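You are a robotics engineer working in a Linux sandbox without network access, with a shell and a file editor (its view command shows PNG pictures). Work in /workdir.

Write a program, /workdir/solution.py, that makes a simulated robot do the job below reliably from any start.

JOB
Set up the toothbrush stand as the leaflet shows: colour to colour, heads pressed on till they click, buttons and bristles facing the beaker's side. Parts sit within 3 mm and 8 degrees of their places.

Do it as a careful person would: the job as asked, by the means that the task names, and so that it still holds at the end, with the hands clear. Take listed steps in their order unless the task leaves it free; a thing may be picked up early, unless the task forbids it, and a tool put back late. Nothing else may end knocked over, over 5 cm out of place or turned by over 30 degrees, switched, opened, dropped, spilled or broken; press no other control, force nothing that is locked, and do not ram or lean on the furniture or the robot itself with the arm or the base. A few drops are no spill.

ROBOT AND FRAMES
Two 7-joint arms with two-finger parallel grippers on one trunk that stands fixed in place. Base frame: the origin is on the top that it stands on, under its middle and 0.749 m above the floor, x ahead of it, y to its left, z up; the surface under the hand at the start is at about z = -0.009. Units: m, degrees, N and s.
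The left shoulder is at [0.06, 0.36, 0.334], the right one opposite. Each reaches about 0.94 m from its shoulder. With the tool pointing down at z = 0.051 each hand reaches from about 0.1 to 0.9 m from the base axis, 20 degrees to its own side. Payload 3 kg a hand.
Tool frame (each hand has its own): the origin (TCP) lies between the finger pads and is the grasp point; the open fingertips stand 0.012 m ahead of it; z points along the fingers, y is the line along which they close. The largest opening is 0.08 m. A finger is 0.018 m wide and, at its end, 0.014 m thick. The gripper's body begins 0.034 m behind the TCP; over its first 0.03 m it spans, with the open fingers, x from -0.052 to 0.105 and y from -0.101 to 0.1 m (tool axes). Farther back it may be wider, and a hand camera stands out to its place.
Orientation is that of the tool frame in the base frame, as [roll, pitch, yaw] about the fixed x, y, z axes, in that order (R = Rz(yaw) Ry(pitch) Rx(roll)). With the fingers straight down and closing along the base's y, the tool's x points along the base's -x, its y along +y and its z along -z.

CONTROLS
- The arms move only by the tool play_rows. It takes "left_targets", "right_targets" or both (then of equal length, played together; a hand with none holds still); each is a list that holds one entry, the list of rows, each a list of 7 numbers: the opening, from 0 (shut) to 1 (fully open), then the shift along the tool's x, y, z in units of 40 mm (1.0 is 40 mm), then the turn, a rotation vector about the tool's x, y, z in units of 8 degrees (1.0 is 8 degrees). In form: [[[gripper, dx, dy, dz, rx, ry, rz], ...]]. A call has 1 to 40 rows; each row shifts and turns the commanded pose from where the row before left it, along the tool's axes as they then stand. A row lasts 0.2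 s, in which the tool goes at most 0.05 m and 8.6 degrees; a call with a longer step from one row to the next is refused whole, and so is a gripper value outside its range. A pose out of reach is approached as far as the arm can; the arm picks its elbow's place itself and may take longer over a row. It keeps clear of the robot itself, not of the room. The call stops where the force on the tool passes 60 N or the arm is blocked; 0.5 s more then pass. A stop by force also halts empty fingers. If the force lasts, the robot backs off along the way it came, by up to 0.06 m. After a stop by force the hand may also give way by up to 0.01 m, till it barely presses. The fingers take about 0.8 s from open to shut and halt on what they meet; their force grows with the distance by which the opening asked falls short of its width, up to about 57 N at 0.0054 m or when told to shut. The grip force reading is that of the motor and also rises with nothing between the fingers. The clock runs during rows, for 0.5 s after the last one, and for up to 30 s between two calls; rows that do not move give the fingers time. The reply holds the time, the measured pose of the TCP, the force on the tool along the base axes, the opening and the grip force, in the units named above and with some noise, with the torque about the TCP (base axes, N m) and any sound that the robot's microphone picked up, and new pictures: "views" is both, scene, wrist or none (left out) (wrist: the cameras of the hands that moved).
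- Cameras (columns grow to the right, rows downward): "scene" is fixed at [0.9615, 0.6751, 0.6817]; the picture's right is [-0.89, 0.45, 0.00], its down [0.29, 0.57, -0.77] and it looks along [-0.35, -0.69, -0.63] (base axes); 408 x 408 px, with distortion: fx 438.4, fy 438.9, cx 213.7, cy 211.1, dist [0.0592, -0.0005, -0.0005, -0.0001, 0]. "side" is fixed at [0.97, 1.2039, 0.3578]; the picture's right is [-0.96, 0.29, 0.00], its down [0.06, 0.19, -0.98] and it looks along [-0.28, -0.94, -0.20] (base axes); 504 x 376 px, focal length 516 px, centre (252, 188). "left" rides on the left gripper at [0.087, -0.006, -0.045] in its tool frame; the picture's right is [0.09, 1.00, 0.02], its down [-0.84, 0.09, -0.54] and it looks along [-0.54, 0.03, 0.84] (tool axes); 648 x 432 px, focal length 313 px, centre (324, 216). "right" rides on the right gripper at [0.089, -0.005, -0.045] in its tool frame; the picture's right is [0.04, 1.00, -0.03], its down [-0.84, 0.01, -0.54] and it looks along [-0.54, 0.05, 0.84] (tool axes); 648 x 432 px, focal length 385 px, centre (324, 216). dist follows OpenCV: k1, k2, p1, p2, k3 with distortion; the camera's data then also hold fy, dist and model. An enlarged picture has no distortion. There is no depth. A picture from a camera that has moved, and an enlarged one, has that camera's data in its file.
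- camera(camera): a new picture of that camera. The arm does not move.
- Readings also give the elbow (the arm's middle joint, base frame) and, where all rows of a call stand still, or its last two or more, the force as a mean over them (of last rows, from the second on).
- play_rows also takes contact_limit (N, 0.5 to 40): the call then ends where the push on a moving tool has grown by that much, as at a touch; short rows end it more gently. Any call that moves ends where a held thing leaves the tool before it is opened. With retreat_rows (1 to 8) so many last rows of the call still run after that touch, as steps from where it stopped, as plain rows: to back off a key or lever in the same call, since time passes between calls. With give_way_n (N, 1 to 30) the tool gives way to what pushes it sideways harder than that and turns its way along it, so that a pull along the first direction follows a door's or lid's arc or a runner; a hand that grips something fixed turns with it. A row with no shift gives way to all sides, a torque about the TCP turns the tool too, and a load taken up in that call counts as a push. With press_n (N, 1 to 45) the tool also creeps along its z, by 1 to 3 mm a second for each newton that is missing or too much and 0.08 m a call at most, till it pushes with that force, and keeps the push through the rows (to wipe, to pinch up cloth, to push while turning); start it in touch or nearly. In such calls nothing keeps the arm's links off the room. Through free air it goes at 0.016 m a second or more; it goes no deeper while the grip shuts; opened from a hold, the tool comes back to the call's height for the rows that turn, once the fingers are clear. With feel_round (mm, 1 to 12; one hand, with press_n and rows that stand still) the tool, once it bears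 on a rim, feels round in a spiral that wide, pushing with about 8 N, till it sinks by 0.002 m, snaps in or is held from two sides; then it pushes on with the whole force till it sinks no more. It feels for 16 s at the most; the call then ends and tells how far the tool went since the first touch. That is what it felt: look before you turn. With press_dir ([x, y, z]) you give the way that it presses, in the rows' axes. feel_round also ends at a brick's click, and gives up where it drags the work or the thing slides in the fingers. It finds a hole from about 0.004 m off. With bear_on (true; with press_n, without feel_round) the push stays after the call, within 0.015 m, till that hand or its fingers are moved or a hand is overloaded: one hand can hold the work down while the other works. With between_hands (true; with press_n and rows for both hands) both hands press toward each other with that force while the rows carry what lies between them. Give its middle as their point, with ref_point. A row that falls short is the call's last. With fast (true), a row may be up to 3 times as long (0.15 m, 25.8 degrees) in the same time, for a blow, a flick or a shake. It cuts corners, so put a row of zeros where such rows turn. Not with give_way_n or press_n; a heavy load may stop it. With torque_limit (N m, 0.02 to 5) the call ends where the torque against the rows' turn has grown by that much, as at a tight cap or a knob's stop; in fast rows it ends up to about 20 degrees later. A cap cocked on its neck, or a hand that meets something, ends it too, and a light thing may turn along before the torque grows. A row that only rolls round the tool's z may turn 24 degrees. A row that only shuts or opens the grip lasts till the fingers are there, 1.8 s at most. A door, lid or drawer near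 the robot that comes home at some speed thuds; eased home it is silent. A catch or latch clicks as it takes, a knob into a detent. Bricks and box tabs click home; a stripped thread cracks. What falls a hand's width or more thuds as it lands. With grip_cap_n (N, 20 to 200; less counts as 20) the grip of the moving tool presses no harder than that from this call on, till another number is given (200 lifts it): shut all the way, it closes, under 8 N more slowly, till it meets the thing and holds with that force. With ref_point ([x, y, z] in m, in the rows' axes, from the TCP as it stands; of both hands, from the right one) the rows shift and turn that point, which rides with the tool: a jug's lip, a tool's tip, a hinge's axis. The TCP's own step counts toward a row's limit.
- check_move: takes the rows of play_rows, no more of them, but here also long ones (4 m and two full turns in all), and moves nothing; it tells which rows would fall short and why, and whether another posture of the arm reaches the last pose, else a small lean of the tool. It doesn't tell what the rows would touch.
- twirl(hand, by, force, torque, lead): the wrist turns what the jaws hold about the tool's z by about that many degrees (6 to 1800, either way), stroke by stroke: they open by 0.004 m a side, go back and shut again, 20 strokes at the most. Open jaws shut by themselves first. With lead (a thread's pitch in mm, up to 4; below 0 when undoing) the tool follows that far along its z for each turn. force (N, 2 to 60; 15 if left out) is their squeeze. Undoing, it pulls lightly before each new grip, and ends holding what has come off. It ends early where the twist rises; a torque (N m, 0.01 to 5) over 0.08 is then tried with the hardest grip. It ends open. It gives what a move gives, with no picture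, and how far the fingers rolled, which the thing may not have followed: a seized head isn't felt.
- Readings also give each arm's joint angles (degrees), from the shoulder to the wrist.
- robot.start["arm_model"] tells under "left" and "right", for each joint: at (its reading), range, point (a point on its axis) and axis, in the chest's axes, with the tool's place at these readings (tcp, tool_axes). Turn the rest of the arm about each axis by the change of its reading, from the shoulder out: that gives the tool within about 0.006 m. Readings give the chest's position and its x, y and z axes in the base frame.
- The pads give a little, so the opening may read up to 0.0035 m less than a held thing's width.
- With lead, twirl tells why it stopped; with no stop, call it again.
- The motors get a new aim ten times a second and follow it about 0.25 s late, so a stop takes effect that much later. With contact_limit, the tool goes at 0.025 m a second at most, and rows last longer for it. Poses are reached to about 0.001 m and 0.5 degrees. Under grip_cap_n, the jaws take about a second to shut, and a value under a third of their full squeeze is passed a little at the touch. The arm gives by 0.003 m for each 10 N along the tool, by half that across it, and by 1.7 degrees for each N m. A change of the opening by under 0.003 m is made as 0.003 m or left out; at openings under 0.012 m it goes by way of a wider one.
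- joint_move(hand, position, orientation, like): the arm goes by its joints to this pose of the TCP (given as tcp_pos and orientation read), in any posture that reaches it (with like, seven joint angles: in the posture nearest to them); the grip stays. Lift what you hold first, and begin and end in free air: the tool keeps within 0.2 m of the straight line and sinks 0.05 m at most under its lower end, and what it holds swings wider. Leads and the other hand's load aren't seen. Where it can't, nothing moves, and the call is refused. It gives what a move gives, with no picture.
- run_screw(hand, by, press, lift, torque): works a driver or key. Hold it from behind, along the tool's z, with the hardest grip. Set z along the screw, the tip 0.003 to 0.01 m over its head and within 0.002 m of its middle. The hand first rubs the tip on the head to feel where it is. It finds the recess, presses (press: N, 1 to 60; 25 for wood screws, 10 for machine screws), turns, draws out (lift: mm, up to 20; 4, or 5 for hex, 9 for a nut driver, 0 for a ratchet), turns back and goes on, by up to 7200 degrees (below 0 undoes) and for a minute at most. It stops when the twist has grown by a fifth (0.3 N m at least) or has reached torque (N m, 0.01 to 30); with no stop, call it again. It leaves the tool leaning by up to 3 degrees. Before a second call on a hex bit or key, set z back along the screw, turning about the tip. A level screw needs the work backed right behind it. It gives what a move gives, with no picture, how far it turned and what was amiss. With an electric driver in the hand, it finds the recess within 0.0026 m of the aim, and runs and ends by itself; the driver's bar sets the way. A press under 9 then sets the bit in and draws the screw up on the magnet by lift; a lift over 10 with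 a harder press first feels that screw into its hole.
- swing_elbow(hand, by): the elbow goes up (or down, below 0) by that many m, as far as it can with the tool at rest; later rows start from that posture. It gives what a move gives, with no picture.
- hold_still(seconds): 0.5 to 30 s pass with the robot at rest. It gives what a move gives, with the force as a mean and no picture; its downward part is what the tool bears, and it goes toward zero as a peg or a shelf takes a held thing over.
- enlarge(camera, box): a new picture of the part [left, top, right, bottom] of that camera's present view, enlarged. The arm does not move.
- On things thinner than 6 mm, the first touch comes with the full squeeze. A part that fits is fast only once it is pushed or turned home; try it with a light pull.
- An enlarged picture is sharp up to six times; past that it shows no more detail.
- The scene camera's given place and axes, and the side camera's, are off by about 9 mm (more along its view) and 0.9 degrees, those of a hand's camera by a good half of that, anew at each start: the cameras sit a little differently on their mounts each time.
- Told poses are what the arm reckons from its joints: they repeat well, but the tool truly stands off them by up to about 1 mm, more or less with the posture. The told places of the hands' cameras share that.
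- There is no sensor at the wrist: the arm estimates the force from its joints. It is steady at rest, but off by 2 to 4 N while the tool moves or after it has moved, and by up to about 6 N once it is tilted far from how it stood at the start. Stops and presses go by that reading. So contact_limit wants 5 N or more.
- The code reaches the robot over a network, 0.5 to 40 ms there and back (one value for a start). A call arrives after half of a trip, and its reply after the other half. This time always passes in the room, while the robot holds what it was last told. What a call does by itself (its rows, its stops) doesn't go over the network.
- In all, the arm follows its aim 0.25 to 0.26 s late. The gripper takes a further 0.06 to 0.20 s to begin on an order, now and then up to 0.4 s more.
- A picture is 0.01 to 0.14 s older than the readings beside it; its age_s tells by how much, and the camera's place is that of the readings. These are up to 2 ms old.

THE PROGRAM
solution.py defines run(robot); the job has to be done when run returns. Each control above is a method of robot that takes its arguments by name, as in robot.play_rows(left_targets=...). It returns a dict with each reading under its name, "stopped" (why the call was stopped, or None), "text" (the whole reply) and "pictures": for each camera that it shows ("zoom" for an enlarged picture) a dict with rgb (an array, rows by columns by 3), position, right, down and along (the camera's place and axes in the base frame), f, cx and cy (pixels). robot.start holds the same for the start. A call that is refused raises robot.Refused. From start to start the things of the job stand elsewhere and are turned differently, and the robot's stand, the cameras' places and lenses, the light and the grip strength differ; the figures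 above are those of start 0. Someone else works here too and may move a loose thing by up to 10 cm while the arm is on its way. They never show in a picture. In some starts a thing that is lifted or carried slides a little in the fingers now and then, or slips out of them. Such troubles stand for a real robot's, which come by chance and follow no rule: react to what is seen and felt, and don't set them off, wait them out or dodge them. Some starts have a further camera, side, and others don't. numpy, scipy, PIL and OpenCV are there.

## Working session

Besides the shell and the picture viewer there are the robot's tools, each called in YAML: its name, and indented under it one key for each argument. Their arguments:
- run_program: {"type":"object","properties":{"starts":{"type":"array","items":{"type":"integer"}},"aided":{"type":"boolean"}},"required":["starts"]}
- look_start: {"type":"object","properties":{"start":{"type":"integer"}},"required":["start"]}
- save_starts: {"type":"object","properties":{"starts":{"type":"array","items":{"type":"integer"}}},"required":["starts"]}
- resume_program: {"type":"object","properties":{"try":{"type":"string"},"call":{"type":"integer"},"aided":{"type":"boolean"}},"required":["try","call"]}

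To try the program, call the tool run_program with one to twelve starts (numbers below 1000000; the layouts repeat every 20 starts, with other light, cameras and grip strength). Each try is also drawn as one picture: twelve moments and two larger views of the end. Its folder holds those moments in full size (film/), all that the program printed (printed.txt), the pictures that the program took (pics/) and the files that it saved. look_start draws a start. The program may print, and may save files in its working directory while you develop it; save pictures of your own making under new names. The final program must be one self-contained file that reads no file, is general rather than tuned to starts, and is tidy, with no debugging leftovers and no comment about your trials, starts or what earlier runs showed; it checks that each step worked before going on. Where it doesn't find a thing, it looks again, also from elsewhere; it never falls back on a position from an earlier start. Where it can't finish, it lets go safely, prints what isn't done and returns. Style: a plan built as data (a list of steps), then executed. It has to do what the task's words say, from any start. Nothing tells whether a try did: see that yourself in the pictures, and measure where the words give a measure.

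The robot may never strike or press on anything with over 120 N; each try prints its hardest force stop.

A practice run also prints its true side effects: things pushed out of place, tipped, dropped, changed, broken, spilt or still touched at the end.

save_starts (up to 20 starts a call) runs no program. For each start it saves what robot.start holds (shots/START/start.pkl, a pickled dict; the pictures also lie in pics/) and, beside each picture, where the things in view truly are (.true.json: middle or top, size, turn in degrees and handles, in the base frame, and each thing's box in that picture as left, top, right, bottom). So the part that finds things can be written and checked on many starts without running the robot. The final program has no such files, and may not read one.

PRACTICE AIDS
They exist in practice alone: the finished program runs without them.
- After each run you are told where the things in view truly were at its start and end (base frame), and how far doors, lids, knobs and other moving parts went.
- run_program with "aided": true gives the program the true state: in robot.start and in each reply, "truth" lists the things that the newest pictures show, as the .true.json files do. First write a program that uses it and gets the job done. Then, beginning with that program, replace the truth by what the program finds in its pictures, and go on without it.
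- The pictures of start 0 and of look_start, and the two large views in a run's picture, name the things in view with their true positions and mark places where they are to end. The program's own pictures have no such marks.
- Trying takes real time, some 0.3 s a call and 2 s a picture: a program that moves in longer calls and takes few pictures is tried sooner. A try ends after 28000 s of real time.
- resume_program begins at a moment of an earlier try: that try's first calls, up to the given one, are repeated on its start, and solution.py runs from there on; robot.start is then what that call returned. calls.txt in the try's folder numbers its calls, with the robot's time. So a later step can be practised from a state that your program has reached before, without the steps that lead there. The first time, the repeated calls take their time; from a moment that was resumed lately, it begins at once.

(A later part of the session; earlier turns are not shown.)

```bash
cd /workdir && cat src/35_scene.py src/40_hand.py
```

```text
# ---------------------------------------------------------------- the scene

class Part:
    """A loose part of the set. Its pose is None while its place is not known."""

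    def __init__(self, kind, colour):
        self.kind, self.colour, self.shape = kind, colour, SHAPES[kind]
        self.pose, self.last, self.hue, self.seated = None, None, 44.0, False
        own = colour if colour in PAINTS else "warm"
        self.looks = [(own if paint == "own" else paint, weight, points) for paint, weight, points in LOOKS[kind]]

    def __str__(self):
        return f"{self.kind} ({self.colour})" if self.colour else self.kind

    def tilt(self):
        return angle_between(self.pose[:3, 2], UP)

    def lying(self):
        return self.tilt() > 45

    def lose(self):
        self.last, self.pose, self.seated = self.pose[:3, 3], None, False

    def swap(self, other):
        self.pose, self.hue, other.pose, other.hue = other.pose, other.hue, self.pose, self.hue


class Scene:
    """What is known of the table: the stand, the parts, and the trays and leaflet that are in the way."""

    def __init__(self, parts, stand, scale, stand_views):
        self.parts, self.stand, self.scale = parts, stand, scale
        self.table = stand[2, 3] - STAND_HEIGHT * scale
        self.trays, self.walls, self.edge = [], [], None
        self.leaflet = self.spots = np.zeros((0, 3))
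        top = grid(np.linspace(-66, 66, 34), np.linspace(-118, 118, 60), [0])
        holes = [(x, y, 16) for x, y in SOCKETS] + list(WELLS.values())
        self.top = scale * top[np.all([np.hypot(top[:, 0] - x, top[:, 1] - y) > r + 1 for x, y, r in holes], 0)]
        hues = [hue_at(stand_views, self.on_stand(oval(x, y, 17, 19)[0])) for x, y in SOCKETS]
        self.order = min(itertools.permutations(COLOURS),
                         key=lambda order: sum(wrap(hue - HUES[colour]) ** 2 for hue, colour in zip(hues, order)))

    def on_stand(self, points):
        return carry(self.stand @ sized(self.scale), points)

    def seat(self, part):
        """The pose in which a part is to end."""
        if part.kind in STATIONS:
            place = carry(self.parts["handle", part.colour].pose, UP * STATIONS[part.kind] * self.scale)
            return frame(place, self.stand[:3, :3])
        place = WELLS[part.kind] if part.kind in WELLS else SOCKETS[self.order.index(part.colour)]
        return self.stand @ shift(*self.scale * np.array([*place[:2], -DEPTHS[part.kind]]))

    def carries(self, part):
        return part.kind == "handle" and self.parts["ring", part.colour].seated

    def skin(self, part, pose=None):
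        return carry(part.pose if pose is None else pose, part.shape.skin * self.scale)

    def middle(self, part, pose=None):
        return carry(part.pose if pose is None else pose, UP * part.shape.height * self.scale / 2)

    def known(self, *left_out):
        return [part for part in self.parts.values() if part.pose is not None and part not in left_out]

    def things(self, *left_out):
        """Points on everything that a touch could upset."""
        return np.concatenate([self.leaflet] + [self.skin(part) for part in self.known(*left_out)])

    def ledges(self):
        """Points on the trays' rims and pegs and on the stand's top."""
        return np.concatenate([carry(self.stand, self.top)] + [carry(tray, TRAY_LEDGES) for tray in self.trays])

    def ground(self, points):
        """The height of the table, tray or stand under each point."""
        height = np.full(np.shape(points)[:-1], self.table)
        surfaces = [(tray, TRAY_HALF, self.table + TRAY_FLOOR) for tray in self.trays]
        for placed, half, level in surfaces + [(self.stand @ sized(self.scale), STAND_HALF, self.stand[2, 3])]:
            height[np.all(np.abs(carry(inverse(placed), points)[..., :2]) < half, -1)] = level
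        return height

    def wedged_on(self, part):
        """The tray on whose rim a ring is caught, if any."""
        for tray in self.trays if part.kind == "ring" and part.pose[2, 3] < self.table + 0.02 else []:
            beyond = np.abs(carry(inverse(tray), self.middle(part))[:2]) - TRAY_HALF + 12
            if abs(distance(np.maximum(beyond, 0), 0) + min(beyond.max(), 0) - 10) < 10:
                return tray
        return None

    def overview(self, views):
        self.cover(views)
        return Chart(views, (-0.1, -0.8), (1.0, 0.8), 0.005)

    def follow_stand(self, views):
        """Finds the stand anew if it has been moved, and takes its parts along; returns whether it is seen."""
        def fitted(pose, slack):
            def to_camera(x, view):
                k = 3 + 2 * views.index(view)
                return shift(*x[k:k + 2]) @ inverse(view.pose) @ pose @ shift(*x[:2]) @ turn(z=x[2]) @ sized(self.scale)

            spread = [slack, slack, 500 * slack] + [0.6 * MM] * (2 * len(views))
            x, share, _ = align_widely(views, STAND, to_camera, spread, slack, 4, 0.7)
            return pose @ shift(*x[:2]) @ turn(z=x[2]), share

        self.cover(views)
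        pose, share = fitted(self.stand, 0.003)
        if share < 0.55:
            self.cover(views, *self.known())
            found = find_stand(views, self.stand[2, 3])
            if not found:
                return False
            pose = fitted(shift(z=self.stand[2, 3] - found[0][2, 3]) @ upright(found[0]), 0.005)[0]
        note("follow stand %.2f" % share, (pose[:3, 3] - self.stand[:3, 3]) * 1e3, turn_of(inverse(self.stand) @ pose))
        if distance(carry(pose, self.top), carry(self.stand, self.top)).max() > 2.5 * MM:
            for part in self.known():
                part.pose = pose @ inverse(self.stand) @ part.pose if part.seated else part.pose
            self.stand = pose
        return True

    def find_leaflet(self, views):
        self.leaflet, self.walls = np.zeros((0, 3)), []
        across = np.linspace(-190, 190, 7)
        looks = [("pale", 1.0, np.r_[grid([-10], across, [0]), grid([-60, -120], [-190, 190], [0])]),
                 ("pale", -1.0, np.r_[grid([20], across, [0]), grid([-20, -60], [-235, 235], [0])])]
        placings = [shift(z=self.table + 0.004) @ turn(z=a) @ turn(y=LEAFLET_SLOPE) for a in range(-88, 90, 4)]
        score, pose = self.overview(views).find(looks, MM, placings, 1, 0.1)[0]

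        def board(x):
            foot = shift(x[0], x[1]) @ frame(pose[:3, 3]) @ turn(z=x[2])
            return foot @ frame(axes=pose[:3, :3]) @ turn(y=x[3]) @ sized(MM * (1 + x[4]))

        if score > 0.3:
            x = align_widely(views, LEAFLET, lambda x, view: inverse(view.pose) @ board(x),
                             [0.01, 0.01, 3, 3, 0.04], 0.01, 2, 0.7)[0]
            self.leaflet = carry(board(x), grid(np.linspace(-300, 0, 21), np.linspace(-210, 210, 29), [2]))
            self.walls = [self.leaflet]

    def find_trays(self, views):
        """Finds the trays in the views; those out of sight stay as they were last seen."""
        looks = [("table", 1.0, border(148, 120)), ("table", -1.0, border(102, 80)), ("pale", -0.5, border(60, 40))]
        placings = [shift(z=self.table + TRAY_RIM) @ turn(z=heading(self.stand[:3, 0]) + a) for a in range(-88, 90, 4)]
        taken, found = np.r_[self.leaflet, self.stand[None, :3, 3]][:, :2], []
        guesses = self.overview(views).find(looks, MM, placings, 4, 0.18)
        masks = [view.painted("table") for view in views]
        for _, pose in guesses:
            def tray(x, pose=pose):
                return pose @ shift(x[0], x[1]) @ turn(z=x[2]) @ np.diag([MM * (1 + x[3]), MM * (1 + x[4]), MM, 1])

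            rim = carry(pose, border(*TRAY_HALF) * MM)
            in_view = np.mean([view.shows(view.project(rim)) for view in views]) > (0.75 if self.trays else 0.3)
            if in_view and len(found) < 2 and distance(taken, pose[:2, 3]).min() > 0.1:
                x, share, _ = align_widely(masks, TRAY, lambda x, view: inverse(view.pose) @ tray(x),
                                           [0.01, 0.01, 4, 0.06, 0.06], 0.012, 4)
                note("tray", "%.2f" % share, tray(x)[:3, 3] * 1e3)
                found += [tray(x)] * int(share > 0.6)
        kept = [old for old in self.trays if all(distance(old[:3, 3], new[:3, 3]) > 0.18 for new in found)]
        self.trays = (found + kept)[:2]

    def find_table(self, views):
        """Finds the table's outline and the bare places on it."""
        chart = self.overview(views)
        bare = cv2.erode(np.uint8(chart.layer("table", self.table) > 0.35), np.ones((5, 5)))
        labels = cv2.connectedComponents(bare)[1]
        bare = np.uint8(np.bincount(labels.ravel(), bare.ravel())[labels] * chart.cell ** 2 > 0.03)
        inside = [np.argwhere(bare) * chart.cell + chart.low, self.ledges()[:, :2]]
        self.edge = cv2.convexHull(np.float32(np.concatenate(inside)))
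        spots = np.argwhere(cv2.erode(bare, np.ones((13, 13)))[::6, ::6]) * 6 * chart.cell + chart.low
        self.spots = np.c_[spots, np.full(len(spots), self.table)]

    def fit(self, part, pose, views, spread, reach, tries=0, pivot=None):
        """The part's pose near the given one, and the share of its outline that the views confirm."""
        pivot = frame(self.middle(part, pose), pose[:3, :3]) if pivot is None else pivot
        local = inverse(pivot) @ pose
        slack = [0.6 * MM] * (2 * len(views) if len(views) > 1 else 0)

        def to_camera(x, view):
            k = 6 + 2 * views.index(view)
            return shift(*x[k:k + 2]) @ inverse(view.pose) @ pivot @ nudge(x) @ local @ sized(self.scale)

        x, share, _ = align_widely(views, part.shape, to_camera, [*spread, *slack], reach, tries, 0.8)
        return pivot @ nudge(x) @ local, share

    def settle(self, part, view):
        """Takes a part that seems nearly upright in a view to stand flat, and on the ground if it is near to it."""
        if part.tilt() < (6 if part.kind == "ring" else 2.5):
            middle, flat = self.middle(part), upright(part.pose)
            flat = shift(*middle - self.middle(part, flat)) @ flat
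            sight, sink = middle - view.pose[:3, 3], self.ground(middle) - flat[2, 3]
            part.pose = shift(*sight * sink / min(sight[2], -0.03)) @ flat if -3.5 * MM < sink < 2.5 * MM else flat

    def cover(self, views, *left_out):
        points = np.concatenate([self.things(*left_out), carry(self.stand, self.top)])
        for view in views:
            view.hide(points, self.walls)

    def likeness(self, part, pose, views):
        """How well the paints agree with the part being in that pose."""
        total = 0.0
        for paint, weight, points in part.looks:
            points = carry(pose @ sized(self.scale), points)
            found = np.concatenate([sample(view.paint(paint), view.project(points))
                                    [view.sees(carry(inverse(view.pose), points))] for view in views])
            total += weight * found.sum() / (len(found) + 0.5)
        if part.kind == "ring":
            total *= ramp(np.mean([self.near_wall(part, pose, view) for view in views]), 0.1, 0.5)
        return total

    def near_wall(self, ring, pose, view):
        """How much of a ring's colour is on its near side, where a handle without it shows its white collar."""
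        facing = pose @ turn(z=heading(carry(inverse(pose), view.pose[:3, 3])))
        points = carry(facing @ sized(self.scale), grid([7.2], [-2, 0, 2], [5.5, 7.5]))
        return sample(view.paint(ring.looks[0][0]), view.project(points)).mean()

    def panel_turn(self, pose, views):
        """The turn about a handle's axis that best explains where its white panel is seen, and how much that gains."""
        angles = np.arange(0, 360, 5)
        heights = np.array([10, 18, 104, 110, 31, 38, 45, 52, 59, 66, 72, 93])[:, None]
        points, normals = printed(SHAPES["handle"].lofts[0], heights, angles)
        points, normals = carry(pose @ sized(self.scale), points), normals @ pose[:3, :3].T
        white = np.zeros(len(angles))
        for view in views:
            seen = view.sees(carry(inverse(view.pose), points).reshape(-1, 3)).reshape(points.shape[:2])
            weight = seen * ramp((unit(view.pose[:3, 3] - points) * normals).sum(-1), 0.12, 0.6)
            strength = sample(view.paint("strength"), view.project(points))
            if weight.sum() > 3:
                body = np.percentile(strength[weight > 0], 85)
                white += (weight * (ramp(strength, 0.65 * body + 1e-3, 0.4 * body) - 0.4))[4:].mean(0)
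        matches = (np.abs(wrap(angles - angles[:, None])) < 35) @ white / 13
        return wrap(angles[np.argmax(matches)]), matches.max() - matches[0]

    def measure(self, part, pose, views, spread, reach, tries, pivot=None):
        """As fit, but a handle is also turned to where its panel is seen."""
        pose, share = self.fit(part, pose, views, spread, reach, tries, pivot)
        if part.kind == "handle":
            angle, gain = self.panel_turn(pose, views)
            note("   panel", angle, "%.2f" % gain)
            if gain > (0.12 if len(views) == 1 else 0.04):
                return self.fit(part, pose @ turn(z=angle), views, [*spread[:5], 5], reach, tries, pivot)
        return pose, share

    def shown(self, part, pose, views, least=0.4):
        """Those of the views that show enough of a part, the sharpest first."""
        views = [view for view in views if view.sees(carry(inverse(view.pose), self.skin(part, pose))).mean() > least]
        return sorted(views, key=lambda view: distance(view.pose[:3, 3], pose[:3, 3]) / view.f)

    def examine(self, part, pose, views):
        """Refines a guess of a part's pose; returns how convincing it is, and the pose."""
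        lean = 5 if pose[2, 2] < 0.998 or part.kind in ("ring", "beaker") else 1
        spread = [0.003, 0.003, 0.002, lean, lean, 12]
        pose, share = self.measure(part, pose, views, spread, 0.003, 8 if len(views) == 1 else 2)
        return share * min(1.0, self.likeness(part, pose, views) / 0.45), pose

    def placings(self, part, lying):
        """The ways in which a part may rest on the table, a tray or the stand."""
        turns = {"head": range(0, 360, 30), "tube": range(0, 180, 15)}.get(part.kind, [0])
        level = self.table + TRAY_FLOOR * 0.7
        if not lying:
            return [shift(z=level) @ turn(z=a) for a in turns]
        levels = [level, self.stand[2, 3]]
        side = [shift(z=z + LYING[part.kind] * self.scale) @ turn(z=a) @ turn(y=-90) @ turn(z=roll)
                for z in levels for a in range(0, 360, 10) for roll in turns[::3]]
        return side + [shift(z=levels[1]) @ turn(z=a) for a in turns]

    def search(self, views, centre, closer, thorough):
        """Checks the loose parts round a place, then looks there for the missing ones; if thorough, also for fallen ones.

        closer(points, margin) gives an enlarged view of some points.
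        """
        for part in self.known():
            self.cover(views, part)
            showing = self.shown(part, part.pose, views, 0.6)
            if not part.seated and len(showing) > 1 and self.examine(part, part.pose, showing[:4])[0] < 0.55:
                note("lost", part)
                part.lose()
        sought = [part for part in self.parts.values() if part.pose is None]
        bands = self.on_stand(np.concatenate([oval(x, y, 17, 19)[0] for x, y in SOCKETS]))
        for lying, kind in itertools.product((False, True)[:1 + thorough], ("handle", "tube", "beaker", "head", "ring")):
            missing = [part for part in sought if part.kind == kind and part.pose is None]
            if missing:
                for view in views:
                    view.hide(np.concatenate([self.things(), bands]), self.walls)
                chart = Chart(views, centre[:2] - 0.28, centre[:2] + 0.28, 0.002)
                refuted = []
                for part in missing:
                    self.find(part, chart, lying, closer, refuted if kind == "head" else [])
        for part in sought:
            if part.kind == "handle" and part.pose is not None:
                self.cover(views, part)
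                angle, gain = self.panel_turn(part.pose, self.shown(part, part.pose, views, 0.2))
                part.pose = part.pose @ turn(z=angle * (gain > 0.1))
        for kind in ("handle", "ring"):
            orange, yellow = self.parts[kind, "orange"], self.parts[kind, "yellow"]
            if orange.hue > yellow.hue and not (orange.seated or yellow.seated):
                orange.swap(yellow)

    def vacant(self, part, pose):
        """Whether a part could be there: over the table, and in no other thing."""
        middle, skin = self.middle(part, pose), cKDTree(self.skin(part, pose))
        if any(np.median(skin.query(self.skin(other))[0]) < 4 * MM for other in self.known() if other.kind == part.kind):
            return False
        return (cv2.pointPolygonTest(self.edge, middle[:2].tolist(), True) > -0.03
                and middle[2] > self.ground(middle) - 0.012 and np.all(distance(self.things(), middle) > 0.0035))

    def in_seat(self, part, views):
        """A guess (score, pose) that a part which was last seen near its seat is in it, if that looks likely."""
        if part.last is None or part.kind in STATIONS and not self.parts["handle", part.colour].seated:
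            return []
        seat = self.seat(part) @ shift(z=14 * self.scale * (part.kind == "head"))
        poses = [seat @ turn(z=a) for a in range(0, 360, 20)]
        score, pose = max(((self.likeness(part, pose, views), pose) for pose in poses), key=lambda guess: guess[0])
        return [(score, pose)] if score > 0.25 and distance(part.last, seat[:3, 3]) < 0.1 else []

    def find(self, part, chart, lying, closer, refuted):
        self.cover(chart.views)
        centred = shift(z=-part.shape.height * self.scale / 2)
        placings = [shift(*(p @ centred)[:2, 3]) @ p for p in self.placings(part, lying)]
        guesses = [(score, guess) for score, guess in chart.find(part.looks, self.scale, placings, 9, 0.014)
                   if score > 0.25 and self.vacant(part, guess)]
        for score, guess in self.in_seat(part, chart.views) + guesses[:5]:
            views = self.shown(part, guess, chart.views)[:4]
            if len(views) < 2 or score in refuted:
                continue
            quality, pose = self.examine(part, guess, views)
            note(" ", part, "%.2f" % score, "%.2f" % quality, pose[:3, 3] * 1e3, pose[2, 2].round(2))
            needed = 0.7
            if quality > 0.35 and (quality < 0.75 or lying or part.kind in STATIONS):
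                close = closer(self.skin(part, pose), 0.015)
                self.cover([close])
                if self.shown(part, pose, [close]):
                    views, needed = [close], 0.6
                    quality, pose = self.examine(part, pose, views)
                    note("     closer %.2f" % quality, pose[:3, 3] * 1e3, pose[2, 2].round(2))
            if quality > needed and self.vacant(part, pose):
                part.pose = pose
                self.settle(part, views[0])
                part.hue = hue_at(chart.views, carry(pose @ sized(self.scale), part.looks[0][2]))
                return
            refuted.append(score)


# ---------------------------------------------------------------- arms

TOOL_DOWN = frame(axes=np.diag([-1.0, 1.0, -1.0]))
FULL_OPENING, SHUT = 0.08, 0.004
FINGERTIP = 0.012


class Hand:
    """One arm with its gripper and camera."""

    def __init__(self, robot, name):
        self.robot, self.name = robot, name
        self.side = 1 if name == "left" else -1
        self.shoulder = np.add(robot.start["chest position"], robot.start["arm_model"][name]["point"][0])
        self.read(robot.start)
        self.aim, self.opening = self.pose, self.width
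        picture = robot.start["pictures"].get(name) or robot.camera(camera=name)["pictures"][name]
        first = View(picture)
        self.mount, self.f, self.size = inverse(self.pose) @ first.told, first.f, first.size
        self.correction, self.balance = np.eye(4), np.ones(3)
        self.load = self.held = self.release = None

    def read(self, reply):
        def own(key):
            return np.array(reply[f"{self.name}_{key}"])

        self.reply = reply
        self.pose = frame(own("tcp_pos"), Rotation.from_euler("xyz", own("orientation"), degrees=True).as_matrix())
        self.force, self.width, self.joints = own("force"), float(own("width")), own("joint angles")

    def posture(self, poses):
        """For tool poses, with the elbow up: the wrist's place, the forearm's direction, the wrist's bend and roll."""
        x, z, tip = (poses[..., :3, i] for i in (0, 2, 3))
        forearm = unit((tip - self.shoulder) * (1, 1, 0)) - 0.3 * UP
        for _ in range(6):
            outward = unit(forearm - z * (forearm * z).sum(-1, keepdims=True))
            wrist = tip - 0.207 * z - 0.088 * outward - self.shoulder
            span = np.clip(np.linalg.norm(wrist, axis=-1, keepdims=True), 0.1, 0.719)
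            at_wrist = np.arccos((span ** 2 + 0.3928 ** 2 - 0.3266 ** 2) / (2 * span * 0.3928))
            rise = np.arcsin(unit(wrist)[..., 2:]) - at_wrist - np.radians(12.1)
            forearm = unit(wrist * (1, 1, 0)) * np.cos(rise) + UP * np.sin(rise)
        bend = np.degrees(np.arctan2((forearm * outward).sum(-1), (forearm * z).sum(-1)))
        roll = np.arctan2((np.cross(outward, x) * z).sum(-1), -(outward * x).sum(-1))
        return wrist + self.shoulder, forearm, bend, wrap(self.side * np.degrees(roll) + 45) - 45

    def strain(self, poses):
        """0 for easy poses, about 1 where the arm comes to the end of its reach or of a joint."""
        wrist, _, bend, roll = self.posture(poses)
        span = np.linalg.norm(wrist - self.shoulder, axis=-1)
        near = distance(poses[..., :2, 3] - 0.207 * poses[..., :2, 2], self.shoulder[:2])
        return np.max([0 * span, (span - 0.62) / 0.08, (0.3 - span) / 0.09, (20 - bend) / 45,
                       (np.abs(roll + 45) - 120) / 35, (0.35 - near) / 0.075], 0)

    def path(self, targets, step=0.045, swing=8.0):
        """Poses in short steps along straight lines through the targets, rolling the way the wrist has room."""
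        poses, roll = [self.aim], self.joints[6]
        for target in targets:
            start = poses[-1]
            change = inverse(start) @ target
            lean = unit(np.cross(UP, change[:3, 2])) * angle_between(UP, change[:3, 2])
            new_roll = self.posture(target)[3]
            expected = self.side * (roll - new_roll)
            twist = turn_of(turn(*-lean) @ change)[2]
            if abs(twist) > 10:
                twist = expected + wrap(twist - expected)
            count = int(max(np.linalg.norm(change[:3, 3]) / step, np.hypot(np.linalg.norm(lean), twist) / swing)) + 1
            poses += [start @ shift(*t * change[:3, 3]) @ turn(*t * lean) @ turn(z=t * twist)
                      for t in np.arange(1, count + 1) / count]
            roll = new_roll
        return poses

    def rows(self, poses):
        changes = [inverse(a) @ b for a, b in zip(poses, poses[1:])]
        grip = np.clip(self.opening / FULL_OPENING, 0, 1)
        rows = [np.r_[grip, c[:3, 3] / 0.04, turn_of(c) / 8].tolist() for c in changes]
        return {f"{self.name}_targets": [rows]}

    def reaches(self, *targets):
        poses = self.path(targets, 0.1, 25)
        try:
            reply = self.robot.check_move(**self.rows(poses[:-1:len(poses) // 40 + 1] + poses[-1:]))
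        except self.robot.Refused:
            return False
        return "fall short" not in reply["text"]

    def play(self, poses, **options):
        """Follows the poses; returns why the arm stopped early, if it did."""
        for first in range(0, len(poses) - 1, 40):
            batch = poses[first:first + 41]
            try:
                self.read(self.robot.play_rows(**self.rows(batch), **options))
            except self.robot.Refused as refusal:
                raise Setback(f"the {self.name} arm refused a move: {refusal}") from refusal
            self.aim = self.pose if self.reply["stopped"] else batch[-1]
            if self.reply["stopped"]:
                return self.reply["stopped"]
        return None

    def move(self, *targets, step=0.045):
        """Moves through free air and comes to rest."""
        for _ in range(3):
            stopped = self.play(self.path(targets + targets[-1:] * 2, step))
            if stopped:
                raise Setback(f"the {self.name} arm {stopped}")
            miss = inverse(self.aim) @ self.pose
            if np.linalg.norm(miss[:3, 3]) < 3 * MM and np.linalg.norm(turn_of(miss)) < 1.5:
                self.aim = self.aim @ nudge(0.3 * np.r_[miss[:3, 3], turn_of(miss)])
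                return
            note("resync", miss[:3, 3] * 1e3, turn_of(miss), self.joints)
            self.aim, targets = self.pose, targets[-1:]
            if np.linalg.norm(miss[:3, 3]) > 0.04:
                break
        raise Setback(f"the {self.name} arm fell short")

    def unwind(self, target):
        """Goes to the target by the joints, in a posture like the one at the start."""
        orientation = Rotation.from_matrix(target[:3, :3]).as_euler("xyz", degrees=True)
        self.read(self.robot.joint_move(hand=self.name, position=target[:3, 3].tolist(), orientation=orientation.tolist(),
                                        like=list(self.robot.start[f"{self.name}_joint angles"])))
        self.aim = self.pose

    def feel(self, target, step=0.003):
        """Moves straight toward the target till something is met; returns how far short of it that was."""
        start = self.aim
        way = unit(target[:3, 3] - start[:3, 3])
        if not self.play(self.path([target], step), contact_limit=6.5):
            return 0.0
        short = (target[:3, 3] - self.pose[:3, 3]) @ way
        self.aim = shift(*-short * way) @ target
        return short

    def press(self, force, seconds):
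        """Pushes along the fingers with a force; returns what was heard."""
        self.play([self.aim] * int(seconds * 5 + 1), press_n=force)
        self.aim = self.aim @ shift(z=(inverse(self.aim) @ self.pose)[2, 3])
        return self.reply.get("heard") or ""

    def set_jaws(self, opening, **options):
        self.opening = opening
        return self.play([self.aim] * 3, **options)

    def tune(self, correction, views, white):
        """Adopts the camera's true mounting, and balances its colours on points of the stand that its views show."""
        for view in views:
            view.pose = view.told @ correction
        colour = colour_at(views, white) / STAND_TINT
        self.correction, self.balance = correction, self.balance * colour[1] / colour
        for view in views:
            view.balance = self.balance

    def camera_pose(self, pose=None):
        return (self.pose if pose is None else pose) @ self.mount @ self.correction

    def facing(self, target, distance, bearing, dip):
        """The tool pose from which the camera looks at the target along a bearing, dipping below the level."""
        eye = self.camera_pose(np.eye(4))
        pose = turn(z=bearing) @ turn(y=dip - 90 + angle_between(eye[:3, 2], UP)) @ TOOL_DOWN
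        return shift(*target - carry(pose @ eye, (0, 0, distance))) @ pose

    def picture(self, points=None, margin=0.0):
        """A picture enlarged so that it just holds the points and a margin round them."""
        low, span = np.zeros(2), self.size
        if points is not None:
            seen = carry(inverse(self.camera_pose()), np.reshape(points, (-1, 3)))
            depth = np.maximum(seen[:, 2:], 0.02)
            pixels = self.size / 2 + self.f * seen[:, :2] / depth
            first = np.clip((pixels - self.f * margin / depth).min(0), 0, self.size)
            last = np.clip((pixels + self.f * margin / depth).max(0), 0, self.size)
            span = np.ceil(self.size * max(1 / 6, *(last - first) / self.size))
            low = np.clip(np.round((first + last - span) / 2), 0, self.size - span)
        reply = self.robot.enlarge(camera=self.name, box=[int(v) for v in (*low, *low + span)])
        fingers = [carry(self.pose, corners_of(box + [[-MM], [MM]])) for box in hand_boxes(self.width)[:6]]
        return View(reply["pictures"]["zoom"], self.correction, fingers, self.balance)
```

```bash
cd /workdir && cat src/50_plan.py dev/harness.py
```

```text
# ---------------------------------------------------------------- grasps and routes

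Grasp = namedtuple("Grasp", "cost hand part hold opening")

# The turns about its axis after which a part looks the same, and the force to hold it with.
SYMMETRY = {"handle": 360, "ring": 15, "head": 360, "beaker": 15, "tube": 180}
SQUEEZE = {"handle": 200, "ring": 200, "head": 200, "beaker": 22, "tube": 20}
HOVER = 0.06
BARRED = 100


def gaps(poses, points, boxes):
    """For each tool pose, how far the nearest point stays from the boxes; below zero if it is inside."""
    reach = np.abs(boxes).max() + 0.06
    points = points[np.all((points > poses[:, :3, 3].min(0) - reach) & (points < poses[:, :3, 3].max(0) + reach), 1)]
    middle, half = np.mean(boxes, 1)[..., None], np.diff(boxes, axis=1)[:, 0, :, None] / 2
    low, high = np.min(boxes, (0, 1)) - 0.04, np.max(boxes, (0, 1)) + 0.04
    found = []
    for pose in poses:
        local = (points - pose[:3, 3]) @ pose[:3, :3]
        local = local[np.all((local > low) & (local < high), 1)].T.copy()
        found.append((np.abs(local - middle) - half).max(1).min(initial=0.04))
    return np.array(found)


def crowding(gap, wanted, least):
    """The cost of a gap: nothing from the wanted width on, barred under the least."""
    return BARRED * (gap < least) + 4 * (np.maximum(wanted - gap, 0) / (wanted - least)) ** 2


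def finger_corners(opening):
    return np.concatenate([corners_of(box) for box in hand_boxes(opening)[[0, 3]]])


class Planner:
    """Chooses grasps, places, viewpoints and routes that keep the arms clear of the scene."""

    def __init__(self, scene, hands, reaches):
        self.scene, self.hands, self.reaches = scene, hands, reaches
        self.failed = []

    def arm_gaps(self, hand, poses):
        """How far the wrist and forearm stay from the table and the things on it."""
        wrist, forearm = hand.posture(poses)[:2]
        tree = cKDTree(np.r_[self.scene.things(hand.load), self.scene.ledges()][::3])
        return np.min([tree.query(wrist)[0] - 0.08, tree.query(wrist - 0.14 * forearm)[0] - 0.08,
                       wrist[:, 2] - self.scene.table - 0.08], 0)

    def arm_cost(self, hand, poses):
        strain = np.max([hand.strain(shift(z=z) @ poses) for z in (0, 0.08, 0.16)], 0)
        return BARRED * (strain > 1.1) + 1.5 * strain ** 2 + crowding(self.arm_gaps(hand, poses), 0.025, 0.0)

    def room_cost(self, poses, opening, things):
        """The cost of the hand's nearness to things, ledges and the ground."""
        boxes = hand_boxes(opening)
        corners = np.concatenate([corners_of(box) for box in boxes[6:]])
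        corners = np.array([carry(pose, corners) for pose in poses])
        return (crowding(gaps(poses, things, boxes), 8 * MM, 1.2 * MM)
                + crowding(gaps(poses, self.scene.ledges(), boxes), 4 * MM, 0.8 * MM)
                + crowding((corners[..., 2] - self.scene.ground(corners)).min(1), 9 * MM, 2 * MM))

    def sight_cost(self, hand, poses, points, things):
        """The cost of things that stand between the hand's camera and a point."""
        eyes = (poses @ hand.mount)[:, None, :3, 3]
        lines = eyes + np.linspace(0, 0.85, 30)[:, None] * (np.reshape(points, (-1, 1, 3)) - eyes)
        return 2 * ramp(cKDTree(things).query(lines, distance_upper_bound=0.02)[0].min(1), 0.016, 0.004)

    def approaches(self, part):
        """Ways to come at a part: (cost, height on it, turn about its axis, shift across the pads, lean from its axis)."""
        scale, kind = self.scene.scale, part.kind
        if part.lying():
            top = heading(part.pose[2, :2])
            heights = {"handle": range(45, 110, 12), "ring": (4.5,), "head": (10, 17, 24, 44), "beaker": (35, 50, 62),
                       "tube": range(35, 100, 12)}[kind]
            return [(abs(lean - 62) / 25 + abs(z - np.median(heights)) / 30, z * scale, top + flip, 0, lean * sign)
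                    for z in heights for lean in (45, 55, 65, 75, 90, 115) for flip, sign in ((0, 1), (180, -1))]
        z = {"handle": 147 * scale - 29.5 * MM, "ring": 4.5 * scale, "head": 56.4 * scale - 7 * MM,
             "beaker": 60 * scale, "tube": 124 * scale - 20 * MM}[kind]
        leans = {"ring": (0, -12, 12, -24, 24, -35, 35), "beaker": (0, -12, 12), "tube": (0, -15, 15)}.get(kind, (0,))
        shifts = {"ring": (-5.5, -3, 3, 5.5), "head": (-4, 4)}.get(kind, ())
        slants = [(0, lean) for lean in leans] + [(x * MM, 0) for x in shifts]
        turns = np.arange(0.0, 360, 90 if kind == "tube" else 15)
        if SYMMETRY[kind] < 90 and self.scene.trays:
            tray = min(self.scene.trays, key=lambda tray: distance(tray[:3, 3], part.pose[:3, 3]))
            turns += heading((inverse(part.pose) @ tray)[:3, 0])
        firm = 1 if self.scene.wedged_on(part) is None else 4
        return [(firm * (abs(lean) / 20 + abs(x) * 150) + 1.6 * (kind == "handle") * abs(np.sin(np.radians(2 * a))),
                 z, a, x, lean) for a in turns for x, lean in slants]

    def holds(self, part, without=()):
        """Ways to hold a part: their costs with the room that they need, the tool's poses in the part's frame, the openings."""
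        skin, floor, found = part.shape.skin * self.scene.scale, self.scene.skin(part)[:, 2].min(), []
        for cost, z, a, x, lean in self.approaches(part):
            hold = shift(z=z) @ turn(z=a) @ shift(x) @ turn(y=lean) @ TOOL_DOWN
            local = carry(inverse(hold), skin)
            width = 2 * np.abs(local[(np.abs(local[:, 0]) < 11 * MM) & (local[:, 2] < 13 * MM), 1]).max()
            tips = carry(part.pose @ hold, finger_corners(width + 7 * MM))
            hold = shift(*max(floor + 1.5 * MM - tips[:, 2].min(), 0) * part.pose[2, :3]) @ hold
            held = self.thickness(part, inverse(hold)) > (0.75 * width if part.lying() else 0)
            cost += BARRED * (not held or gaps(hold[None], skin, hand_boxes(width)[6:])[0] < 2 * MM)
            found += [(cost, hold, width + 7 * MM), (cost + 1.5, hold, width + 3.5 * MM)]
        costs, holds, openings = (np.array(v) for v in zip(*found))
        things = self.scene.things(part, *without)
        for opening in np.unique(openings.round(4)):
            alike = openings.round(4) == opening
            costs[alike] += self.room_cost(part.pose @ holds[alike], opening, things)
        return costs, holds, openings

    def thickness(self, part, held):
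        """How thick a part is between the pads."""
        local = carry(held, part.shape.skin * self.scene.scale)
        between = local[(np.abs(local[:, 0]) < 8 * MM) & (np.abs(local[:, 2] - 3 * MM) < 7.5 * MM), 1]
        return np.ptp(between) if len(between) else 0.0

    def seats(self, part):
        return np.array([self.scene.seat(part) @ turn(z=a) for a in range(0, 360, SYMMETRY[part.kind])])

    def spots(self, part, lying=False):
        """Poses in which a part could stand on the bare table, well away from everything, or lie with its top to an arm."""
        spots = self.scene.spots
        for points, room in ((self.scene.things(part), 0.11), (self.scene.ledges(), 0.04)):
            spots = spots[cKDTree(points[:, :2]).query(spots[:, :2])[0] > room]
        spots = spots[self.scene.ground(spots) == self.scene.table]
        if not lying:
            return np.reshape([shift(*spot) @ turn(z=a) for spot in spots for a in range(0, 360, 30)], (-1, 4, 4))
        rest = shift(*-self.scene.middle(part)[:2], -self.scene.skin(part)[:, 2].min()) @ part.pose
        return np.reshape([shift(*spot) @ turn(z=heading(hand.shoulder - spot) - heading(rest[:3, 2])) @ rest
                           for spot in spots for hand in self.hands if 0.42 < distance(spot[:2], hand.shoulder[:2]) < 0.75],
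                          (-1, 4, 4))

    def goal(self, hand, part, hold, opening, goals):
        """The easiest of the goals for a part held in that way, with its cost."""
        if not len(goals):
            return BARRED, None
        poses = goals @ hold
        way = 2 * distance(goals[:, :3, 3], part.pose[:3, 3])
        way += np.abs(hand.posture(poses)[3] - hand.posture(part.pose @ hold)[3]) / 400
        best = np.argsort(way + 1.5 * hand.strain(poses) ** 2)[:40]
        carrier = self.scene.parts.get(("handle", part.colour)), self.scene.parts.get(("ring", part.colour))
        things = self.scene.things(part, *[other for other in carrier if other and other.seated])
        cost = (way[best] + self.arm_cost(hand, poses[best]) + self.room_cost(poses[best], opening, things)
                + self.sight_cost(hand, shift(z=0.04) @ poses[best], goals[best, :3, 3] + 0.03 * UP, things))
        cost += BARRED * (carry(poses[0], finger_corners(opening))[:, 2].min() < self.scene.table - 0.5 * MM)
        return cost.min(), goals[best[np.argmin(cost)]]

    def grasp(self, part, goals, hands=None, without=()):
        """The best way to take a part to one of the goals, or None."""
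        def route(hold, goal):
            return [shift(z=z) @ pose @ hold for pose in (part.pose, goal) for z in (0.15, 0, 0.15)]

        costs, holds, openings = self.holds(part, without)
        things, poses = self.scene.things(part, *without), part.pose @ holds
        tray = self.scene.wedged_on(part)
        aside = 3 * part.pose[1, 3] if tray is None else 30 * (part.pose - tray)[1, 3]
        for failed in self.failed:
            costs += 1.5 * (turns_between(poses, failed) < 10) * (distance(poses[:, :3, 3], failed[:3, 3]) < 0.01)
        options = []
        for hand in hands or self.hands:
            own = (costs + self.arm_cost(hand, poses) + max(0.0, -hand.side * aside)
                   + self.sight_cost(hand, poses @ shift(z=-HOVER), self.scene.middle(part), things))
            if hands:
                own += turns_between(poses, hand.aim) > 10
            options += [Grasp(cost, hand, part, hold, opening) for cost, hold, opening in zip(own, holds, openings)]
        best = None
        for option in sorted(options, key=lambda option: option.cost):
            if option.cost >= (best.cost - 0.6 if best else BARRED):
                break
            cost, goal = self.goal(option.hand, part, option.hold, option.opening, goals)
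            if option.cost + cost < (best.cost if best else BARRED) and self.reaches(option.hand, route(option.hold, goal)):
                best = option._replace(cost=option.cost + cost)
        return best

    def blockers(self, part, goals):
        """The fewest loose parts that have to go before a part can be taken."""
        blockers = [other for other in self.scene.known(part) if not other.seated]
        blockers.sort(key=lambda other: distance(self.scene.skin(other)[:, :2], self.scene.middle(part)[:2]).min())
        del blockers[6:]
        if not self.grasp(part, goals, without=blockers):
            return []
        for other in blockers[::-1]:
            if self.grasp(part, goals, without=[one for one in blockers if one is not other]):
                blockers.remove(other)
        return blockers

    def props(self, helper, tray, hand):
        """Poses in which one hand's shut fingers rest on a tray beside the other hand, the best first."""
        spots = carry(tray, grid(np.linspace(-96, 96, 9), np.linspace(-72, 72, 7), [(TRAY_FLOOR - TRAY_RIM) / MM]))
        tips, poses, costs = finger_corners(SHUT), [], []
        for spot, lean, roll in itertools.product(spots, (0, 20, 35), range(0, 360, 30)):
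            pose = turn(z=heading(spot - helper.shoulder)) @ turn(y=-lean) @ turn(z=roll) @ TOOL_DOWN
            poses.append(shift(*spot - UP * carry(pose, tips)[:, 2].min()) @ pose)
            costs.append(25 * distance(spot, hand.pose[:3, 3]) + lean / 40)
        poses = np.array(poses)
        wrist, forearm = helper.posture(poses)[:2]
        other_wrist, other_forearm = hand.posture(hand.pose)[:2]
        arms = [distance(wrist - a * forearm, other_wrist - b * other_forearm) for a in (0, 0.15) for b in (0, 0.15)]
        costs += self.arm_cost(helper, poses) + crowding(np.min(arms, 0), 0.28, 0.2)
        other = np.concatenate([grid(*np.linspace(*box, 5).T) for box in hand_boxes(hand.width)])
        other = np.concatenate([carry(shift(z=z) @ hand.pose, other) for z in (0, 0.03)])
        best = np.argsort(costs)[:400]
        poses = poses[best]
        costs = (costs[best] + self.room_cost(poses, SHUT, self.scene.things(hand.load))
                 + crowding(gaps(poses, other, hand_boxes(SHUT) + [[-0.02], [0.02]]), 0.035, 0.015))
        return poses[np.argsort(costs)][np.sort(costs) < BARRED]

    def boxes(self, hand):
        """Boxes round a hand and what it holds."""
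        boxes = hand_boxes(max(hand.width, hand.opening))
        if not hand.load:
            return boxes
        skin = self.scene.skin(hand.load, hand.held)
        return np.r_[boxes, [[skin.min(0), skin.max(0)]]]

    def route(self, hand, target):
        """A way to the target that bends round the shoulder and rises just high enough to clear everything."""
        boxes = self.boxes(hand)
        corners = np.concatenate([corners_of(box) for box in boxes])
        points = np.r_[self.scene.things(hand.load), self.scene.ledges()]
        radius = min(0.45, *[distance(pose[:2, 3], hand.shoulder[:2]) for pose in (hand.aim, target)])
        for level in min(hand.aim[2, 3], target[2, 3]) + np.arange(0, 0.4, 0.02):
            ends = [shift(z=max(level - pose[2, 3], 0)) @ pose for pose in (hand.aim, target)]
            across = np.array(hand.path(ends, 0.035)[len(hand.path(ends[:1], 0.035)) - 1:])
            outward = across[:, :2, 3] - hand.shoulder[:2]
            across[:, :2, 3] += unit(outward) * np.maximum(radius - distance(outward, 0), 0)[:, None]
            lowest = min(carry(pose, corners)[:, 2].min() for pose in across)
            if min(gaps(across, points, boxes).min(), lowest - self.scene.table) > 0.025 and self.arm_gaps(hand, across).min() > 0:
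                break
        return [ends[0], *across, ends[1], target]


import pickle, time, traceback
np.set_printoptions(precision=1,suppress=True,linewidth=170)
_LOG=open('log.txt','w'); _R=[]
def note(*a):
    print('[%d p%d]'%(_R[0].calls,_R[0].pics) if _R else '',*a,file=_LOG,flush=True)
    if a and a[0] in('STEP','SETBACK','look','pick') or str(a[0]).startswith('in hand'): _compare(a[0])
_NAMES={'handle':'toothbrush handle','ring':'marker ring','head':'brush head','beaker':'rinsing beaker','tube':'travel toothpaste'}
_J=[]; _SAID={}
def _compare(tag):
    T=_R[0].truth; j=_J[0]
    if not T or not j.scene or tag in('STEP','pick'): return
    for t in T:
        ks=[p for p in j.scene.known() if _NAMES[p.kind]==t['name']]
        if t['name'] not in _NAMES.values(): continue
        d=min([distance(j.scene.middle(p),t['centre']) for p in ks]+[9])
        key=tuple(np.round(t['centre'],2))
        if d>.004 and key not in _SAID: _SAID[key]=1; print('      TRUTH off by %d:'%(d*1e3),t['name'],t['centre'],t['yaw'],t['tilt'],file=_LOG,flush=True)
_LAST={}
def _moves(T):
    j=_J[0]; held=[_NAMES[h.load.kind] for h in j.hands if h.load]
    for h in j.hands:
        if h.load and T:
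            p=h.pose@h.held; m=j.scene.middle(h.load,p)+p[:3,0]*1.5e-3*(h.load.kind=='head'); ts=[t for t in T if t['name'] in held]
            if ts:
                t=min(ts,key=lambda t:distance(t['centre'],m)); e=(t['centre']-m)@h.pose[:3,:3]*1e3; y=wrap(t['yaw']-heading(p[:3,1]),SYMMETRY[h.load.kind])*(SYMMETRY[h.load.kind]>90)
                if np.abs(e).max()>2.2 or abs(y)>4 or abs(t['tilt']-angle_between(p[:3,2],UP))>2: note('      TRUTH in hand',e,'yaw %.0f tilt %d'%(y,t['tilt']))
    for name in {t['name'] for t in T or []}:
        now=[t for t in T if t['name']==name]; old=_LAST.setdefault(name,[]); full=4 if name in list(_NAMES.values())[:3] else 1
        for t in now:
            if any(distance(o['centre'],t['centre'])<.0025 for o in old): continue
            gone=[o for o in old if all(distance(o['centre'],n['centre'])>=.0025 for n in now)]
            if len(old)==full and gone:
                o=min(gone,key=lambda o:distance(o['centre'],t['centre'])); old.remove(o)
                if name not in held and not o.get('held'): note('      TRUTH moved',name,o['centre'],o['yaw'],'->',t['centre'],t['yaw'],t['tilt'])
            old.append(dict(t,held=name in held))
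_MAXP=220
class _Abort(BaseException): pass
class _Robot:
    def __init__(s,r): s.r=r; s.start=r.start; s.Refused=r.Refused; s.calls=0; s.pics=0; s.truth=None; s.aided='truth' in r.start; s.views=[]
    def __getattr__(s,n):
        def f(**k):
            s.calls+=1
            if s.pics>_MAXP or s.calls>1500: raise _Abort()
            rep=getattr(s.r,n)(**k)
            if rep.get('pictures'): s.pics+=1; s.truth=rep.get('truth'); _moves(s.truth)
            if rep.get('stopped') and ('contact_limit' not in k or rep['stopped'][:14] not in _SAID or '60 N' in rep['stopped']): _SAID[rep['stopped'][:14]]=1; note('stopped',rep['stopped'])
            if rep.get('heard'): note('heard',rep['heard'])
            return rep
        return f
_init=Job.__init__
def _init2(self,robot): _init(self,robot); _J.append(self)
Job.__init__=_init2
_pic=Hand.picture
def _pic2(self,*a):
    v=_pic(self,*a); j=_J[0]
    _R[0].views.append(dict(n=_R[0].pics,hand=self.name,told=v.told,cor=self.correction,bal=self.balance,f=v.f,centre=v.centre,fingers=v.fingers,pose=self.pose,width=self.width,held=self.held if self.load else None,load=(self.load.kind,self.load.colour) if self.load else None,truth=_R[0].truth,
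        parts={k:(p.pose,p.seated,p.hue) for k,p in j.parts.items()},stand=j.scene.stand if j.scene else None,trays=list(j.scene.trays) if j.scene else None))
    return v
Hand.picture=_pic2
def _judge(end):
    T=max(end,key=len); j=_J[0]; S=j.scene; st=[t for t in T if t['name']=='toothbrush stand'][0]; bad=[]; worst=[0,0]
    F=shift(*st['centre'][:2],st['foot_top_z'][1])@turn(z=st['yaw']-90)
    for (k,c),p in j.parts.items():
        place=WELLS[k][:2] if k in WELLS else SOCKETS[S.order.index(c)]
        m=carry(F,S.scale*np.array([place[0]+1.5*(k=='head'),place[1],STATIONS.get(k,0)-DEPTHS.get(k,19.8)+p.shape.height/2]))
        ts=[t for t in T if t['name']==_NAMES[k]]
        if not ts: bad.append(k); continue
        t=ts[COLOURS.index(c)] if len(ts)==4 and k!='head' else min(ts,key=lambda t:distance(t['centre'],m))
        e=distance(t['centre'],m)*1e3; y=abs(wrap(t['yaw']-st['yaw'],SYMMETRY[k]))*(SYMMETRY[k]>90); worst=np.maximum(worst,[e,max(y,min(t['tilt'],180-t['tilt']))])
        if e>3 or y>6 or t['tilt']>6: bad.append('%s %s y%d t%d'%(p,(t['centre']-m)*1e3,y,t['tilt']))
    note('JUDGE',worst,bad)
_run=run
def run(robot):
    try: _run(r)
    except _Abort: note('ABORT END')
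    except Exception: note(traceback.format_exc()); raise
    finally:
        j=_J[0]; end=[]
        if r.aided:
            for cam in('scene','left','right'): end.append(robot.camera(camera=cam)['truth'])
        if end: _judge(end)
        import resource; note('END cpu %.0f rss %d'%(time.process_time()-t0,resource.getrusage(0).ru_maxrss/1e3),[str(p) for p in j.parts.values() if not p.seated])
        pickle.dump(dict(views=r.views,end=end,start=robot.start.get('truth'),hands=[dict(mount=h.mount,shoulder=h.shoulder,correction=h.correction,balance=h.balance,f=h.f) for h in j.hands],scene={k:v for k,v in vars(j.scene).items() if k!='parts'} if j.scene else None),open('data.pkl','wb'))
```

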